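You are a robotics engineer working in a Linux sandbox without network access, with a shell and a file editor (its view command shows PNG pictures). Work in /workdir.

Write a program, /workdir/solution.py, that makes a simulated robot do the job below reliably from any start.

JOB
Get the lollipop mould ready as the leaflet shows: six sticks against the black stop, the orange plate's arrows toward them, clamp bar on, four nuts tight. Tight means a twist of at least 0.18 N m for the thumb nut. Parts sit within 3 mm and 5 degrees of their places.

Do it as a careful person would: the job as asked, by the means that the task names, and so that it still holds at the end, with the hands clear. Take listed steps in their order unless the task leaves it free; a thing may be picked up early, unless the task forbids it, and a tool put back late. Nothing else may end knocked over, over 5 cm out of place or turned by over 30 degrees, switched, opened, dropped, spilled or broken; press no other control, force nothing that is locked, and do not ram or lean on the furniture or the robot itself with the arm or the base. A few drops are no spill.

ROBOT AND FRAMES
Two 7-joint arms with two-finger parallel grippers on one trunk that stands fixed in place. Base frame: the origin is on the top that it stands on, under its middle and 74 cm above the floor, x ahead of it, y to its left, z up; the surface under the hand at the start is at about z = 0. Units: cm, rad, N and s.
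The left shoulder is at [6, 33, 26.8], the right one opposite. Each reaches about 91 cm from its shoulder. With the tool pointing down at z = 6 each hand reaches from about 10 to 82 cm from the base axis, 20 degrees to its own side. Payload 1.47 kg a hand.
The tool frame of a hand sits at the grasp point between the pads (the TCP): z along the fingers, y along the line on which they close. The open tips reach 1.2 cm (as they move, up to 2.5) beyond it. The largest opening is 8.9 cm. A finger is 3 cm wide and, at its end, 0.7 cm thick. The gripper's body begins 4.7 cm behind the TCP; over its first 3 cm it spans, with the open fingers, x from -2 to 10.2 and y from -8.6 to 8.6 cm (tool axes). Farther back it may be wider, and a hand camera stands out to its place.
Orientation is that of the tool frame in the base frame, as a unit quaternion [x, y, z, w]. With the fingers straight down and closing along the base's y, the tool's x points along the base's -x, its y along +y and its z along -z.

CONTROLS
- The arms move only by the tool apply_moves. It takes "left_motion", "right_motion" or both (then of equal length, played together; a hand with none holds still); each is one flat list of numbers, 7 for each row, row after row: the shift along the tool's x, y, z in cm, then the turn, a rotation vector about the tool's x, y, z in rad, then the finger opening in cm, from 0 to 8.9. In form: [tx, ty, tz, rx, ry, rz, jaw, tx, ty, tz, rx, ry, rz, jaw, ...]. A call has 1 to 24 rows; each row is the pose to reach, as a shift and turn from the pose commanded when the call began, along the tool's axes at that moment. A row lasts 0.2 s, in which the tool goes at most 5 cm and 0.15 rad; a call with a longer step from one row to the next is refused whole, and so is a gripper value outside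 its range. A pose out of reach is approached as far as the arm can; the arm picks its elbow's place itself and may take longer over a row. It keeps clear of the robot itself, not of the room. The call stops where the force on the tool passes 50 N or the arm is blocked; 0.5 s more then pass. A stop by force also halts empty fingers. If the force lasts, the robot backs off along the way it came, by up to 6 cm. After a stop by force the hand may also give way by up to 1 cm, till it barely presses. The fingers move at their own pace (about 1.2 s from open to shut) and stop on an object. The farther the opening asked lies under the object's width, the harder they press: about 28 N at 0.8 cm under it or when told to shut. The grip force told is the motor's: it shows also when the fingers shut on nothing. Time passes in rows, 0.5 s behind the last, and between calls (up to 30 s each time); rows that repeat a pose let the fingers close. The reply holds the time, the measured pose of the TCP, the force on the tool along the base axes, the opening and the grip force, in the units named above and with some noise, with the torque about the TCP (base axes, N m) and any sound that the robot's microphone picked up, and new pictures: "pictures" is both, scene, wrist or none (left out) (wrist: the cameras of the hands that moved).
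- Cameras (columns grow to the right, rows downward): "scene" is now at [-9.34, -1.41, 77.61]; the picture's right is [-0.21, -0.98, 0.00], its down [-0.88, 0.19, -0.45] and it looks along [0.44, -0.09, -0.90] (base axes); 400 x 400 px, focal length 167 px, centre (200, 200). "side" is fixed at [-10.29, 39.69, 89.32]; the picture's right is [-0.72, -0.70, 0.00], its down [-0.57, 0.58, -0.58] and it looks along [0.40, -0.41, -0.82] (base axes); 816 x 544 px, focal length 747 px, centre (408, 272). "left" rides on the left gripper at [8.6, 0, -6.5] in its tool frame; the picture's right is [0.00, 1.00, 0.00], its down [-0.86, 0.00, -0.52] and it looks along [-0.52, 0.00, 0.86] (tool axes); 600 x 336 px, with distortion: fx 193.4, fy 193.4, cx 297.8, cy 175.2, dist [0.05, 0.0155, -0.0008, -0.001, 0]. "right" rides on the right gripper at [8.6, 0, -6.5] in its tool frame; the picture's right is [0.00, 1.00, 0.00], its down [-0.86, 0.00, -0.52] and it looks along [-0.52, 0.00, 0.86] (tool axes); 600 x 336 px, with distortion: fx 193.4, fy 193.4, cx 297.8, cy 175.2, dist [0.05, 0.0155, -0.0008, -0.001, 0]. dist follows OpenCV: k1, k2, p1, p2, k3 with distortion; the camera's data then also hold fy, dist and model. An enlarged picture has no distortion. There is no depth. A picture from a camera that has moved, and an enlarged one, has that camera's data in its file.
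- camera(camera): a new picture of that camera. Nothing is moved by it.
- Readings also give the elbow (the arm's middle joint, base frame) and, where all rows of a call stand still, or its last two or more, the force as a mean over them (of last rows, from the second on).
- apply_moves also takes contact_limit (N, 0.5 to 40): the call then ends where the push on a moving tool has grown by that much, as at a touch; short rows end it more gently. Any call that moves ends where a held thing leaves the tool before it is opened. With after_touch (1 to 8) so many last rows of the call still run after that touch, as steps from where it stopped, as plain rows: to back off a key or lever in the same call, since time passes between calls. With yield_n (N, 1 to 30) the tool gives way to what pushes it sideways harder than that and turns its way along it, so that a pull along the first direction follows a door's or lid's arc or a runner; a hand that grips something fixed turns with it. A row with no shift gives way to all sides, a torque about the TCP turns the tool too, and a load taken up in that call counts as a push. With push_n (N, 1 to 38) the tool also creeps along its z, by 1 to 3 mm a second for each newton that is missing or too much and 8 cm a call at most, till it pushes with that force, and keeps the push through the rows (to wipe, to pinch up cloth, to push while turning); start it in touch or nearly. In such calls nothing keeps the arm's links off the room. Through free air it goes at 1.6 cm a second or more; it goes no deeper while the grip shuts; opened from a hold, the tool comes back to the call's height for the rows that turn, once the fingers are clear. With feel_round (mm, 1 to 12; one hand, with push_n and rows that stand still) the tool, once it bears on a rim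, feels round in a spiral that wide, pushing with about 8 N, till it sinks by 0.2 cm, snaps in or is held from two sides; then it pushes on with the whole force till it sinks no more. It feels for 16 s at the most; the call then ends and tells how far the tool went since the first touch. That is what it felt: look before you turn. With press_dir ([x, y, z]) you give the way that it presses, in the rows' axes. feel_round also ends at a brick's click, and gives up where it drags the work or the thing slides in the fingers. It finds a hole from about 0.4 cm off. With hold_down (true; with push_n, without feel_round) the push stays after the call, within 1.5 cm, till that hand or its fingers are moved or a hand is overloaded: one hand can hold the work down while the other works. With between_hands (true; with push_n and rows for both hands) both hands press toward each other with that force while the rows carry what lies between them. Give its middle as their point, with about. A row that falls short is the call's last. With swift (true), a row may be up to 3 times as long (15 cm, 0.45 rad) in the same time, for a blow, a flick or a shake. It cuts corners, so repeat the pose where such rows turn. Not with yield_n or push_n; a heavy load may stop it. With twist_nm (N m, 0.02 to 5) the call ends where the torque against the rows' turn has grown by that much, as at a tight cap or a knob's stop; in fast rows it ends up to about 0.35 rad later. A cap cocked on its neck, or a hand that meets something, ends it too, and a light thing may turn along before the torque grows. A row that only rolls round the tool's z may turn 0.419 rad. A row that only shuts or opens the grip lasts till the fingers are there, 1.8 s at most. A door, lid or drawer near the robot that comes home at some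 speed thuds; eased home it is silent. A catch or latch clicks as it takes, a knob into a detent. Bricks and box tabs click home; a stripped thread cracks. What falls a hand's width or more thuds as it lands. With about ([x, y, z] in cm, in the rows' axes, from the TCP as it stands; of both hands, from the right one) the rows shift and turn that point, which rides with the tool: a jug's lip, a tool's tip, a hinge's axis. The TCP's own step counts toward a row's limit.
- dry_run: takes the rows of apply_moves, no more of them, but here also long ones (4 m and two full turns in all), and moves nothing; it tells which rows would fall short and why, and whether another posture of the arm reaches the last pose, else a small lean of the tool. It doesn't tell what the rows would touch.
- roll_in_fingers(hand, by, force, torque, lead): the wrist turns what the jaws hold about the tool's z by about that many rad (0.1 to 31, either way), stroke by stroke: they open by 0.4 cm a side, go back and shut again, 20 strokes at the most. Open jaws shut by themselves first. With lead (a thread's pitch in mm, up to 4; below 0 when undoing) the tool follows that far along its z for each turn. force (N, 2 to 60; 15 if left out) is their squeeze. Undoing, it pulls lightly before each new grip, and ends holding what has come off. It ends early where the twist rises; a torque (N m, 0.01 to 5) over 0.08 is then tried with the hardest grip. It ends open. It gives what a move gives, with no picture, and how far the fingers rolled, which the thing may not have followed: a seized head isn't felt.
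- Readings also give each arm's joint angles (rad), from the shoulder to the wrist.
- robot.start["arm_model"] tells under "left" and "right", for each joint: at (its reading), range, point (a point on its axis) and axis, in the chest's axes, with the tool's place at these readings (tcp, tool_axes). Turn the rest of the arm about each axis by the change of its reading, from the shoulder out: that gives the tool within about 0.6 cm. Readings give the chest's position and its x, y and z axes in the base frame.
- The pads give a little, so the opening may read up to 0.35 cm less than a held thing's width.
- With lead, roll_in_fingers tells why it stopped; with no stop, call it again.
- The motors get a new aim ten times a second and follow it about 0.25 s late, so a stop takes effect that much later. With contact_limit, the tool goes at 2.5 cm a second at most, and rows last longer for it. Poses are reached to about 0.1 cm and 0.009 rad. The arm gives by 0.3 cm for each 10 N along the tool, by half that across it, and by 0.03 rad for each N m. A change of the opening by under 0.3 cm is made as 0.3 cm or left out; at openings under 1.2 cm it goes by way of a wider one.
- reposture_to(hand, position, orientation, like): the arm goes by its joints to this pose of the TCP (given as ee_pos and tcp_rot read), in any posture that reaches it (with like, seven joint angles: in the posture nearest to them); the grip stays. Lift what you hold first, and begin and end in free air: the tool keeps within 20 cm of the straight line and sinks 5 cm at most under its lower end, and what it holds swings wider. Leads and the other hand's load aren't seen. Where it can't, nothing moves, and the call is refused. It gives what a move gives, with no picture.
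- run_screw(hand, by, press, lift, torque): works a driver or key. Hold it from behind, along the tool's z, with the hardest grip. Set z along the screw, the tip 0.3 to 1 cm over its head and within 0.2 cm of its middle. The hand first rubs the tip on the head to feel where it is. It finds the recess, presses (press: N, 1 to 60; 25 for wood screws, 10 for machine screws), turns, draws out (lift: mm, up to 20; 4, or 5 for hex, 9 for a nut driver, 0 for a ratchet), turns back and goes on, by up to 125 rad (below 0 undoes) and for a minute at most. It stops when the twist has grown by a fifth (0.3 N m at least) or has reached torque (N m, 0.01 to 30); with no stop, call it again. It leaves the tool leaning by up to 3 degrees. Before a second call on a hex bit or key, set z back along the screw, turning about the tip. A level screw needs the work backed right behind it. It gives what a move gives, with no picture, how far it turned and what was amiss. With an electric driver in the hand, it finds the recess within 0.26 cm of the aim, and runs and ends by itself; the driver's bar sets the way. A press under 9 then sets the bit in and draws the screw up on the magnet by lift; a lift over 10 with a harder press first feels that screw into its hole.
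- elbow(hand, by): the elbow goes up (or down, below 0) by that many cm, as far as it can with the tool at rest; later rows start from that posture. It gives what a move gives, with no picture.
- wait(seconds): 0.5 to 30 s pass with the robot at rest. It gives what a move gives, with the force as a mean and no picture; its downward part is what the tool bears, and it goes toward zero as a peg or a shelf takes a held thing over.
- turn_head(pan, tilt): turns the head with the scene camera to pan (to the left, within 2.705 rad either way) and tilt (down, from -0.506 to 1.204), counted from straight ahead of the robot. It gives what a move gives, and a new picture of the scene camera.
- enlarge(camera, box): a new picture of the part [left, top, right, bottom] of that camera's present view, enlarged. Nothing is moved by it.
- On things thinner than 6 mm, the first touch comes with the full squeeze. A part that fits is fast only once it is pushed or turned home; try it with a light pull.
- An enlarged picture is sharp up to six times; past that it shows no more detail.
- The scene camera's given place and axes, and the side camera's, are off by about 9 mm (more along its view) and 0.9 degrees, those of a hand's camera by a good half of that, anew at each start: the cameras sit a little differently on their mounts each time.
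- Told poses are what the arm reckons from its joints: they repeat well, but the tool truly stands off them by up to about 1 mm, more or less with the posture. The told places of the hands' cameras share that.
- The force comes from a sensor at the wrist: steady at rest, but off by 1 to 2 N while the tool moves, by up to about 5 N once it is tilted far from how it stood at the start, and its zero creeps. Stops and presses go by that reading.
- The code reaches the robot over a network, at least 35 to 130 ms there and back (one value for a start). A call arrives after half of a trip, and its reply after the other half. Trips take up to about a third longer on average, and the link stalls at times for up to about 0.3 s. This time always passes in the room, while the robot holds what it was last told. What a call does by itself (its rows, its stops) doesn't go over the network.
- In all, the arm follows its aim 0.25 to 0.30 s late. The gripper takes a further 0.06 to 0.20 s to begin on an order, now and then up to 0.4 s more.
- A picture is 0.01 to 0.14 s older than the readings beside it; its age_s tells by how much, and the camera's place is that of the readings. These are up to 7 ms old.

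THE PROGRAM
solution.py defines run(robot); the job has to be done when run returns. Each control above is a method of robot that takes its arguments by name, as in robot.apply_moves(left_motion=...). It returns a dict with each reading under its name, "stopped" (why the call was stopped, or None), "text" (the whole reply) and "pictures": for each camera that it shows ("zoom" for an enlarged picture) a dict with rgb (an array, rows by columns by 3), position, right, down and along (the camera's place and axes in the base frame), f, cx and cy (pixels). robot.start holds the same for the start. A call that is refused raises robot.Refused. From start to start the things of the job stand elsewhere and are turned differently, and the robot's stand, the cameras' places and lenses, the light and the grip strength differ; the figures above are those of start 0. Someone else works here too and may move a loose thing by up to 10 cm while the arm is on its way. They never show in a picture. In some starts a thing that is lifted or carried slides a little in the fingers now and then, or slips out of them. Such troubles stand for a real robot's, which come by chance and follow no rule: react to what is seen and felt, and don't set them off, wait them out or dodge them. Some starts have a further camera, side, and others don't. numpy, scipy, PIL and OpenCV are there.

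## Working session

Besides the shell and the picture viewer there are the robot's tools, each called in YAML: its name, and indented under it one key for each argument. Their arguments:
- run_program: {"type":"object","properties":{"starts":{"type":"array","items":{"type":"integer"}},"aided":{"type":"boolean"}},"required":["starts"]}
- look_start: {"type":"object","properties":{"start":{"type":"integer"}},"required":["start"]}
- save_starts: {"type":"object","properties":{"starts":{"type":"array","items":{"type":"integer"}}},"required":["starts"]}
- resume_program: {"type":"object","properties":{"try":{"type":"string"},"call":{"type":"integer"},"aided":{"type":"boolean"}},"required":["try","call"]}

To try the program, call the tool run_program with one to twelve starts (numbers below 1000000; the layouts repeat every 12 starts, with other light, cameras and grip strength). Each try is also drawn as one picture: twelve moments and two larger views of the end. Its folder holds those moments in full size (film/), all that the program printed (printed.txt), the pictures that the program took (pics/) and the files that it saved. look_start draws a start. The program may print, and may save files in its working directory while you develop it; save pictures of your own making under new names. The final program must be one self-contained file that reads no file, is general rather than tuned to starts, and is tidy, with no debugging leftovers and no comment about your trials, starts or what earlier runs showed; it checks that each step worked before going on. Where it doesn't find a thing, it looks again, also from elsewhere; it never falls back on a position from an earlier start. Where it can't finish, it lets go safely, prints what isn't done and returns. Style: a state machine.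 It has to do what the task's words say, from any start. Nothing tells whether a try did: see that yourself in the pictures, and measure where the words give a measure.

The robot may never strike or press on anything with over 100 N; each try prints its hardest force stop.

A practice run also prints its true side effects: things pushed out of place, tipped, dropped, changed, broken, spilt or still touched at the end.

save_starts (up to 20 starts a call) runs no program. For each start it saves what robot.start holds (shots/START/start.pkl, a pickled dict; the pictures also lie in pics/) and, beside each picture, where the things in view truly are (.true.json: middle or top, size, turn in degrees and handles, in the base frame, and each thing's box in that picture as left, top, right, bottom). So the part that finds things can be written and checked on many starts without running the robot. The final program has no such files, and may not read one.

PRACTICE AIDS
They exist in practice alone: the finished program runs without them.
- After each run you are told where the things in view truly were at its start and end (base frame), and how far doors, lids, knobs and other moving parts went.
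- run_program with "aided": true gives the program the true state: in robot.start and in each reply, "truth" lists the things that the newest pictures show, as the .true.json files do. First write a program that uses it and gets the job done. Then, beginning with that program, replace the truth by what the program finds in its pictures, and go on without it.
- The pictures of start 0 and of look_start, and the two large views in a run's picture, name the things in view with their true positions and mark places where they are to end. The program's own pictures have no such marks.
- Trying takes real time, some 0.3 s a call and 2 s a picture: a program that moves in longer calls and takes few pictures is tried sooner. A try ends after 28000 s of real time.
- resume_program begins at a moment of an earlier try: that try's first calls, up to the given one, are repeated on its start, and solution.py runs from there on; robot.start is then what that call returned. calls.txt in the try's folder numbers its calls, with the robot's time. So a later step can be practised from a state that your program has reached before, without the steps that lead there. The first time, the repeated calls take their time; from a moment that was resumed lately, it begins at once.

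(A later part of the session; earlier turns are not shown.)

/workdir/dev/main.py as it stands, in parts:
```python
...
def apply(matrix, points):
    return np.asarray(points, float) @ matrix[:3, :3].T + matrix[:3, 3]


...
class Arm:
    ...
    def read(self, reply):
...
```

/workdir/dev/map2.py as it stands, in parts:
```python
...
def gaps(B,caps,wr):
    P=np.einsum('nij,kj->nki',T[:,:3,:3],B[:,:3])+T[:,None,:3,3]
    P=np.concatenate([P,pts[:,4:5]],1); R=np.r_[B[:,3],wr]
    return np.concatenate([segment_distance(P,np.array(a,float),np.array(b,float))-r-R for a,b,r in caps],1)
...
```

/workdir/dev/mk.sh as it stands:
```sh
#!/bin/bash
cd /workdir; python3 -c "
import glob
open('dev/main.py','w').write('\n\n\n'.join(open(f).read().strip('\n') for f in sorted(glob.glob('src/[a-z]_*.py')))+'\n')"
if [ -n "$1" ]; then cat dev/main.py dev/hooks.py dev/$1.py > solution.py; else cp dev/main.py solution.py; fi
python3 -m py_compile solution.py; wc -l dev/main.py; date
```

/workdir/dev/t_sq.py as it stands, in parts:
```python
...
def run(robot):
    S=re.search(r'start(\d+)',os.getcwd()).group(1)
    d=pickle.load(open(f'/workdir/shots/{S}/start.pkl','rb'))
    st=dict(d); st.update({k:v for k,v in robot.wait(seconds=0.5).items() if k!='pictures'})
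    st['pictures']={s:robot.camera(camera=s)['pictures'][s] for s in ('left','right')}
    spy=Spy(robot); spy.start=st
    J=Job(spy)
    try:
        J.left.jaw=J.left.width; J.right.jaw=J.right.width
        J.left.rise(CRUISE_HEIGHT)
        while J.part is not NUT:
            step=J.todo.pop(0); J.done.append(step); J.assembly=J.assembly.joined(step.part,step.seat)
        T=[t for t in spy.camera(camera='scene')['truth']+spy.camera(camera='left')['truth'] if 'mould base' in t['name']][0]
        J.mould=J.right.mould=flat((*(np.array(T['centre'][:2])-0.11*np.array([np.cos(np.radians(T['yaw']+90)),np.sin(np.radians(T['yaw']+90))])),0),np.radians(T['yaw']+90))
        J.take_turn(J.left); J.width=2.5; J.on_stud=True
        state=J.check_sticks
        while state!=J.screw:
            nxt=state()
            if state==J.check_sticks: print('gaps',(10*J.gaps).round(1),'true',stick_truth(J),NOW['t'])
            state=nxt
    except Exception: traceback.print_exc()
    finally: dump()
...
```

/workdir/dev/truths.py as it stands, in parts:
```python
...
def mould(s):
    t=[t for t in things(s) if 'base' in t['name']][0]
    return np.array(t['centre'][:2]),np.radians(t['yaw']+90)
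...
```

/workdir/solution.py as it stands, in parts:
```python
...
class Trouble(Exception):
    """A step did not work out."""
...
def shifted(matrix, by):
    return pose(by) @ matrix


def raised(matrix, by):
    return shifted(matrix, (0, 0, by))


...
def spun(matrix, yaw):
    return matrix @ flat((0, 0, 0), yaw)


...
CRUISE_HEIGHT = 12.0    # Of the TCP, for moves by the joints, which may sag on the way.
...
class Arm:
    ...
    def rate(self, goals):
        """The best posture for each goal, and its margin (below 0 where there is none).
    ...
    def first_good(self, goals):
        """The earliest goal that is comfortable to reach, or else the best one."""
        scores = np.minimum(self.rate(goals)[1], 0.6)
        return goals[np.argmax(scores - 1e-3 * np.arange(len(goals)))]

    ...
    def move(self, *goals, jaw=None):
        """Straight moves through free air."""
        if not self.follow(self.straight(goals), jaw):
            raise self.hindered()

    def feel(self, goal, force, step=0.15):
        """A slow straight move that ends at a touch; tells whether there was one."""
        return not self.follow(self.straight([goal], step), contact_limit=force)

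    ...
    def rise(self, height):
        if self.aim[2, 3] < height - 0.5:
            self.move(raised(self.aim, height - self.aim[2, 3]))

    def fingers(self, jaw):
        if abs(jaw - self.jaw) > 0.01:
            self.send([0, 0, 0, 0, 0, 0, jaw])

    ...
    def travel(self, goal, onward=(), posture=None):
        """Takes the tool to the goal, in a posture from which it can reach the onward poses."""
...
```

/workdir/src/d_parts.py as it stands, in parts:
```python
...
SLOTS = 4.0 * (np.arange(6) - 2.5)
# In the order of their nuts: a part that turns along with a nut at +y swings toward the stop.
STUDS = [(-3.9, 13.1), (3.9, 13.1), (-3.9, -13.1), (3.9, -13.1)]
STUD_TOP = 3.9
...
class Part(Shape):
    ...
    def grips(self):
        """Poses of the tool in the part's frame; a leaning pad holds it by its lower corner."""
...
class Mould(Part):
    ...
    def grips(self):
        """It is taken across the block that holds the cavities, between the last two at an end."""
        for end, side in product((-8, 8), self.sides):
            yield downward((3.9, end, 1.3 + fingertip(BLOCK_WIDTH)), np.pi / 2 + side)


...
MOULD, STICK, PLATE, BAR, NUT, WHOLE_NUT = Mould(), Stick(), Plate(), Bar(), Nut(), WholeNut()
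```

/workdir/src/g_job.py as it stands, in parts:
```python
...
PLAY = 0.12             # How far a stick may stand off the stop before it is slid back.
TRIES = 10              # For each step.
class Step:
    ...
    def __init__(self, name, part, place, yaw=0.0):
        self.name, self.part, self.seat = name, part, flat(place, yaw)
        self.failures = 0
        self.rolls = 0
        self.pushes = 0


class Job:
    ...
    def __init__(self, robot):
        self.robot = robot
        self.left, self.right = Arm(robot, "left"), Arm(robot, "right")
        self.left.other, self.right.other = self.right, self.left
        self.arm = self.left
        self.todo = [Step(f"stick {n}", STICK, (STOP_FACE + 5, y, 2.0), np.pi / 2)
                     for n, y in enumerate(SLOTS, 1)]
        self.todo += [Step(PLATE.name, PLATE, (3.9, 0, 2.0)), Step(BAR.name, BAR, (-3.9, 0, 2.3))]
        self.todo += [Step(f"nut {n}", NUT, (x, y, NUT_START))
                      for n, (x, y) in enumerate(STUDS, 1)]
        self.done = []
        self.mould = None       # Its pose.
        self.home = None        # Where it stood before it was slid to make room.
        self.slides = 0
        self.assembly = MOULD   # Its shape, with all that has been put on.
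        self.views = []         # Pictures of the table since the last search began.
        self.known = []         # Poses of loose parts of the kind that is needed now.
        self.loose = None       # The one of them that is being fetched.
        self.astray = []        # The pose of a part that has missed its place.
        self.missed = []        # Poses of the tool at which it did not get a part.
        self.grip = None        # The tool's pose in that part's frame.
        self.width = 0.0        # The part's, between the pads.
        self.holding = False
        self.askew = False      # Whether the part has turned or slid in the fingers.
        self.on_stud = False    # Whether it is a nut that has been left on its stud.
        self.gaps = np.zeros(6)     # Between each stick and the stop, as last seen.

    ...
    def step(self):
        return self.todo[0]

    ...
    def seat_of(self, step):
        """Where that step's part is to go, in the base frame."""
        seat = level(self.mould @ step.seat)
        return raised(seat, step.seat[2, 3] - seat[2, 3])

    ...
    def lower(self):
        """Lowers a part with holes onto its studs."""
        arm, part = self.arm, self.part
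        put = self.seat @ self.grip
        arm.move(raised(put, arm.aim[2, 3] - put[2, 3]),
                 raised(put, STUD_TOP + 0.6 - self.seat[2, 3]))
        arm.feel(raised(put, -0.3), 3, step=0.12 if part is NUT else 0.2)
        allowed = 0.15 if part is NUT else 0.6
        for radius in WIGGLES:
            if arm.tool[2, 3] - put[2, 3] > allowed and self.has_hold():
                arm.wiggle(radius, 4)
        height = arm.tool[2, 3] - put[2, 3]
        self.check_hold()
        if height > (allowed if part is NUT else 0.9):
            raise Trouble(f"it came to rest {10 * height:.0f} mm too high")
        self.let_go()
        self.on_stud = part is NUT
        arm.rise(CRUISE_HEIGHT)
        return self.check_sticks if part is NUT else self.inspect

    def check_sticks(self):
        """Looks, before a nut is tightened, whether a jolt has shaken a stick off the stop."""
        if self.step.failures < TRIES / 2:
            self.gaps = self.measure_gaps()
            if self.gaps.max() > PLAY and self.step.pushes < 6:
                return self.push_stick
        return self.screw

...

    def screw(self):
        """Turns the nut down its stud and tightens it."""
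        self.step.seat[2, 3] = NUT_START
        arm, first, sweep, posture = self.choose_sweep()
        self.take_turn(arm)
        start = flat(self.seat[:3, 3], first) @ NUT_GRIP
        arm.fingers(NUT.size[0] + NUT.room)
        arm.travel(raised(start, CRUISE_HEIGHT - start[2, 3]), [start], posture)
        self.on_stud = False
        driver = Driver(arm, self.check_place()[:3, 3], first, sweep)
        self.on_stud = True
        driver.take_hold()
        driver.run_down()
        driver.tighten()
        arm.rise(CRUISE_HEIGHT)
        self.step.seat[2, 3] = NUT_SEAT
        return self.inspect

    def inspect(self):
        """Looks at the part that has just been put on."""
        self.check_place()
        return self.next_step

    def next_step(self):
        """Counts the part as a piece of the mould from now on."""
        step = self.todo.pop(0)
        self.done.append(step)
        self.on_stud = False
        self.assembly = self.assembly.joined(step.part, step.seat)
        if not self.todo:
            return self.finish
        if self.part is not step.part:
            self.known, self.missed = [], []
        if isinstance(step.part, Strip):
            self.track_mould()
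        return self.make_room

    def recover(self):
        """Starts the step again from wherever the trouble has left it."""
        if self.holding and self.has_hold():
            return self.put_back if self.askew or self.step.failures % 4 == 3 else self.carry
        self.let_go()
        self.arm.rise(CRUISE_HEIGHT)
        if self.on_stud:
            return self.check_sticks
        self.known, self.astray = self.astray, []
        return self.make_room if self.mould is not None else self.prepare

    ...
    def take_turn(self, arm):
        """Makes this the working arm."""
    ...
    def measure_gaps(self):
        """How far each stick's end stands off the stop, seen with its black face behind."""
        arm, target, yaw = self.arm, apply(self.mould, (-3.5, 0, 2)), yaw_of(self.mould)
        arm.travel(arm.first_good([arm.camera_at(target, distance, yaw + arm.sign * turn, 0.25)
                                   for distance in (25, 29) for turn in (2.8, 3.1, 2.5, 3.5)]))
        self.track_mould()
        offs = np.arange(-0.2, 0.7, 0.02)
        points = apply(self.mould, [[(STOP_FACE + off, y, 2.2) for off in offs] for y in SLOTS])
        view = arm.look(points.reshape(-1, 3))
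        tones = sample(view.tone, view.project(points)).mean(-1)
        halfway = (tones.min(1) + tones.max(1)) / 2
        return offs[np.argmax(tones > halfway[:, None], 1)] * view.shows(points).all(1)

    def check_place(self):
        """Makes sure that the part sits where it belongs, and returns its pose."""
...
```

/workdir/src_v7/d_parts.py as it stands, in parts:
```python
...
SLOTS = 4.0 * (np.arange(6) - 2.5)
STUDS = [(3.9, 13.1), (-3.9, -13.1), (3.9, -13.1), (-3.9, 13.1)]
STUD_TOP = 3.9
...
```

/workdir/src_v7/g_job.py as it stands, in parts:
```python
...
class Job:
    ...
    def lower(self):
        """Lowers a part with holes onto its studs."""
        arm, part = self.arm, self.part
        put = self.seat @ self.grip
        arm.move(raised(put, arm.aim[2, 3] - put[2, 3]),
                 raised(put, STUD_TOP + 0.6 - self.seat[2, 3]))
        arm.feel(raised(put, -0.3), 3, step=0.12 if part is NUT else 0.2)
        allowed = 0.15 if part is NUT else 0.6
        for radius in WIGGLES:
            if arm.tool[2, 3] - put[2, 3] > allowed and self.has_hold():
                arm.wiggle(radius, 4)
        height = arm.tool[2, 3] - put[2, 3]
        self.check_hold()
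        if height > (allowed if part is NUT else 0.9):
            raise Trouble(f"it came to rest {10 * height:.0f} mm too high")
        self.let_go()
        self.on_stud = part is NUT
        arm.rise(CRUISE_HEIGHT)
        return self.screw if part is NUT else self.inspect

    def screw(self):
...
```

View /tmp/c.png

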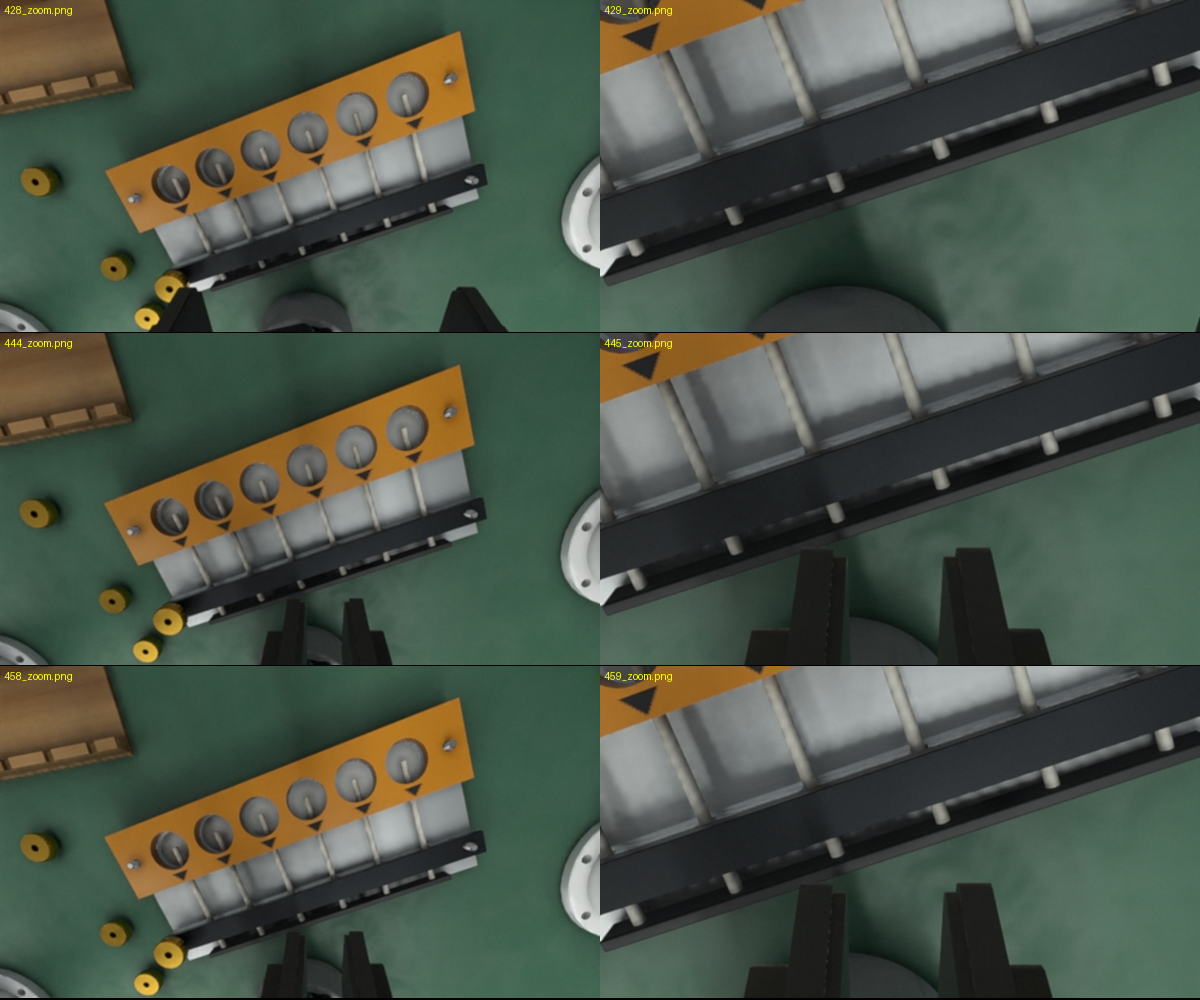

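```bash
cd /workdir && python3 - <<'E'
def sub(p,a,b):
    s=open(p).read(); assert s.count(a)==1,(s.count(a),a); open(p,'w').write(s.replace(a,b))
J='src/g_job.py'
sub(J,"apply(self.mould, (-3.5, 0, 2)), yaw_of","apply(self.mould, (-6.5, 0, 2)), yaw_of")
sub(J,"yaw + arm.sign * turn, 0.25)","yaw + arm.sign * turn, 0.15)")
sub(J,"for turn in (2.8, 3.1, 2.5, 3.5)]","for turn in (3.0, 2.7, 3.4, 2.4)]")
E
sed -i 's/J.take_turn(J.left); J.width=2.5/J.step.pushes=4; J.take_turn(J.left); J.width=2.5/' dev/t_sq.py; dev/mk.sh t_sq
```

```text
1920 dev/main.py
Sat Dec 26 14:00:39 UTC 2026
```

resume_program:
  try: "048_start221"
  call: 422
  aided: true

```text
start 221: the program ran to its end; ended at 640 s after 58 calls; force stops 0; side effects: none; picture: runs/056_start221/film.png
truly, at the start (base frame, cm): lollipop mould base middle [15.8, -3.9, 2.0], turned -85.0 degrees; lollipop stick middle [32.7, 27.2, 1.9], turned -95.0 degrees; lollipop stick middle [32.3, 23.6, 1.9], turned -95.0 degrees; lollipop stick middle [32.0, 20.0, 1.9], turned -95.0 degrees; lollipop stick middle [31.7, 16.4, 1.9], turned -95.0 degrees; lollipop stick middle [31.4, 12.9, 1.9], turned -95.0 degrees; lollipop stick middle [31.1, 9.3, 1.9], turned -95.0 degrees; mould top plate middle [30.1, -38.1, 1.9], turned -79.0 degrees; clamp bar middle [22.2, -39.6, 1.8], turned -79.0 degrees; thumb nut middle [29.3, 33.9, 0.8], turned -98.0 degrees; thumb nut middle [6.6, 14.8, 0.8], turned -87.0 degrees; thumb nut middle [12.5, 15.6, 0.8], turned -117.0 degrees; thumb nut middle [21.8, 18.6, 0.8], turned -94.0 degrees; mould leaflet middle [51.9, -6.2, 13.3], turned -87.0 degrees; sprinkles tub middle [58.5, 47.0, 4.8], turned -90.0 degrees; cocoa butter tub middle [58.5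, 28.5, 4.8], turned -90.0 degrees
truly, at the end (base frame, cm): lollipop mould base middle [15.8, -3.9, 2.0], turned -85.0 degrees; lollipop stick middle [13.7, 5.9, 2.0], turned -84.0 degrees; lollipop stick middle [15.7, -14.0, 2.0], turned 95.0 degrees; lollipop stick middle [15.3, -10.0, 2.0], turned -85.0 degrees; lollipop stick middle [14.9, -6.0, 2.0], turned -85.0 degrees; lollipop stick middle [14.6, -2.0, 2.0], turned -85.0 degrees; lollipop stick middle [14.1, 2.0, 2.0], turned -85.0 degrees; mould top plate middle [19.5, -3.6, 2.5], turned -85.0 degrees; clamp bar middle [11.7, -4.3, 2.6], turned 95.0 degrees; thumb nut middle [10.5, 8.7, 3.7], turned 144.0 degrees; thumb nut middle [6.6, 14.8, 0.8], turned -87.0 degrees; thumb nut middle [12.5, 15.6, 0.8], turned -117.0 degrees; thumb nut middle [21.8, 18.6, 0.8], turned -94.0 degrees; milk powder tub middle [58.5, -57.0, 4.8], turned -90.0 degrees; plate rest middle [26.2, -38.9, 0.7], turned -79.0 degrees; stick rest middle [31.9, 18.3, 1.1], turned -95.0 degrees
gaps [0.4 0.4 0.6 1.  1.4 2.4] true [0.3 0.4 0.4 1.4 2.3 3.4] 608.2
gaps [0.4 0.6 0.6 1.2 1.6 0.6] true [0.4 0.5 0.5 1.6 2.5 0.6] 625.0
gaps [0.4 0.6 0.8 1.  0.4 0.4] true [0.6 0.6 0.6 1.6 0.6 0.6] 639.2
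```

resume_program:
  try: "048_start221"
  call: 676
  aided: true

```text
start 221: the program ran to its end; ended at 1080 s after 56 calls; force stops 0; side effects: none; picture: runs/057_start221/film.png
truly, at the start (base frame, cm): lollipop mould base middle [15.8, -3.9, 2.0], turned -85.0 degrees; lollipop stick middle [32.7, 27.2, 1.9], turned -95.0 degrees; lollipop stick middle [32.3, 23.6, 1.9], turned -95.0 degrees; lollipop stick middle [32.0, 20.0, 1.9], turned -95.0 degrees; lollipop stick middle [31.7, 16.4, 1.9], turned -95.0 degrees; lollipop stick middle [31.4, 12.9, 1.9], turned -95.0 degrees; lollipop stick middle [31.1, 9.3, 1.9], turned -95.0 degrees; mould top plate middle [30.1, -38.1, 1.9], turned -79.0 degrees; clamp bar middle [22.2, -39.6, 1.8], turned -79.0 degrees; thumb nut middle [29.3, 33.9, 0.8], turned -98.0 degrees; thumb nut middle [6.6, 14.8, 0.8], turned -87.0 degrees; thumb nut middle [12.5, 15.6, 0.8], turned -117.0 degrees; thumb nut middle [21.8, 18.6, 0.8], turned -94.0 degrees; mould leaflet middle [51.9, -6.2, 13.3], turned -87.0 degrees; sprinkles tub middle [58.5, 47.0, 4.8], turned -90.0 degrees; cocoa butter tub middle [58.5, 28.5, 4.8], turned -90.0 degrees
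truly, at the end (base frame, cm): lollipop mould base middle [15.8, -4.0, 2.0], turned -84.0 degrees; lollipop stick middle [13.7, 5.9, 2.0], turned -84.0 degrees; lollipop stick middle [15.7, -14.1, 2.0], turned 96.0 degrees; lollipop stick middle [15.3, -10.0, 2.0], turned -85.0 degrees; lollipop stick middle [14.9, -6.0, 2.0], turned -84.0 degrees; lollipop stick middle [14.6, -2.0, 2.0], turned -84.0 degrees; lollipop stick middle [14.1, 1.9, 2.0], turned -84.0 degrees; mould top plate middle [19.5, -3.6, 2.5], turned -84.0 degrees; clamp bar middle [11.7, -4.3, 2.6], turned 95.0 degrees; thumb nut middle [10.4, 8.7, 3.7], turned 144.0 degrees; thumb nut middle [20.8, -16.6, 3.7], turned -134.0 degrees; thumb nut middle [13.0, -17.4, 3.7], turned -108.0 degrees; thumb nut middle [18.2, 9.4, 3.7], turned -141.0 degrees; milk powder tub middle [58.5, -57.0, 4.8], turned -90.0 degrees; plate rest middle [26.2, -38.9, 0.7], turned -79.0 degrees; stick rest middle [31.9, 18.3, 1.1], turned -95.0 degrees
gaps [0.6 0.6 0.8 1.2 1.8 2.2] true [-0.1  0.3  0.5  1.7  2.8  4.1] 1048.1
gaps [0.6 0.6 0.8 1.  1.6 0.4] true [0.2 0.4 0.6 1.8 2.9 1.1] 1064.8
gaps [0.6 0.4 0.8 1.  0.2 0.4] true [-0.2  0.2  0.5  1.7  0.9  1.2] 1079.2
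```

```bash
cd /workdir && python3 - <<'E'
def sub(p,a,b):
    s=open(p).read(); assert s.count(a)==1,(s.count(a),a); open(p,'w').write(s.replace(a,b))
J='src/g_job.py'
sub('src/d_parts.py',"# In the order of their nuts: a part that turns along with a nut at +y swings toward the stop.\nSTUDS = [(-3.9, 13.1), (3.9, 13.1), (-3.9, -13.1), (3.9, -13.1)]","STUDS = [(3.9, 13.1), (-3.9, -13.1), (3.9, -13.1), (-3.9, 13.1)]")
s=open(J).read()
a=s.index("    def check_sticks(self):"); b=s.index("    def screw(self):")
s=s[:a]+s[b:]
open(J,'w').write(s)
sub(J,"        return self.check_sticks if part is NUT else self.inspect\n","        return self.screw if part is NUT else self.inspect\n")
sub(J,'''        if self.on_stud:
            return self.check_sticks
''','''        if self.on_stud:
            return self.check_sticks if self.step.in_place else self.screw
''')
sub(J,'''        self.pushes = 0
''','''        self.pushes = 0
        self.in_place = False
''')
sub(J,'''        self.check_place()
        return self.next_step

''','''        self.check_place()
        self.step.in_place = True
        return self.check_sticks if self.part is NUT else self.next_step

    def check_sticks(self):
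        """Looks whether a jolt has shaken a stick off the stop."""
        if self.step.failures < TRIES - 2:
            self.gaps = self.measure_gaps()
            if self.gaps.max() > PLAY and self.step.pushes < len(SLOTS):
                return self.push_stick
        return self.next_step

    def push_stick(self):
        """Takes the stick that is farthest off, between plate and bar, and slides it back."""
        self.step.pushes += 1
        stick, off, away = self.done[self.gaps.argmax()], self.gaps.max(), self.mould[:3, 0]
        print(f"{stick.name}: it stands {10 * off:.1f} mm off the stop")
        place = shifted(self.seat_of(stick), 0.2 * away)
        picks = [spun(place, turn) @ next(STICK.grips()) for turn in STICK.turns]
        arm = max(self.arm, self.arm.other, key=lambda arm: min(0.2, arm.rate(picks)[1].max()))
        self.take_turn(arm)
        pick = arm.first_good(picks)
        arm.fingers(STICK.size[0] + 1.0)
        arm.travel(raised(pick, CRUISE_HEIGHT - pick[2, 3]), [pick])
        arm.move(raised(pick, 3.6))
        if arm.feel(pick, 4, step=0.3):
            raise Trouble("the fingers met something on the way down to a stick")
        arm.fingers(0)
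        arm.feel(shifted(arm.aim, -(off + 0.1) * away), 3, step=0.06)
        arm.fingers(STICK.size[0] + 1.0)
        arm.rise(CRUISE_HEIGHT)
        return self.check_sticks

''')
sub(J,"self.gaps = np.zeros(6)     # Between","self.gaps = np.zeros(len(SLOTS))    # Between")
E
dev/mk.sh; diff solution_v046.py solution.py | grep -c '^[<>]'; awk 'length>100' solution.py; python3 -m pyflakes solution.py 2>/dev/null; sed -n '/def run(self)/,/def part(self)/p' solution.py; head -30 solution.py
```

```text
1922 dev/main.py
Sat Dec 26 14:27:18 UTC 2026
61
    def run(self):
        state = self.prepare
        while state:
            try:
                state = state()
            except (Trouble, self.robot.Refused) as trouble:
                if state in (self.give_up, self.finish):
                    break
                print(f"{self.step.name}: {trouble}")
                self.step.failures += 1
                state = self.recover if self.step.failures < TRIES else self.give_up
        left = [step for step, off in zip(self.done, self.gaps) if off > 0.3] + self.todo
        print("Not done: " + ", ".join(step.name for step in left) if left
              else "The mould is ready.")

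    @property
    def step(self):
        return self.todo[0]

    @property
    def part(self):
"""Gets the lollipop mould ready: six sticks, the orange plate, the clamp bar, four tight nuts.

Lengths are in cm and angles in rad.  A pose is a 4 x 4 matrix in the robot's base frame.
"""
from functools import cached_property
from itertools import islice, product

import cv2
import numpy as np
from scipy.ndimage import gaussian_filter1d, map_coordinates, maximum_filter1d
from scipy.optimize import least_squares
from scipy.spatial.transform import Rotation


class Trouble(Exception):
    """A step did not work out."""


# ------------------------------------------------------------------------------------ geometry

def pose(place=(0, 0, 0), turn=(0, 0, 0)):
    matrix = np.eye(4)
    matrix[:3, :3] = cv2.Rodrigues(np.array(turn, float))[0]
    matrix[:3, 3] = place
    return matrix


def flat(place, yaw):
    return pose(place, (0, 0, yaw))
```

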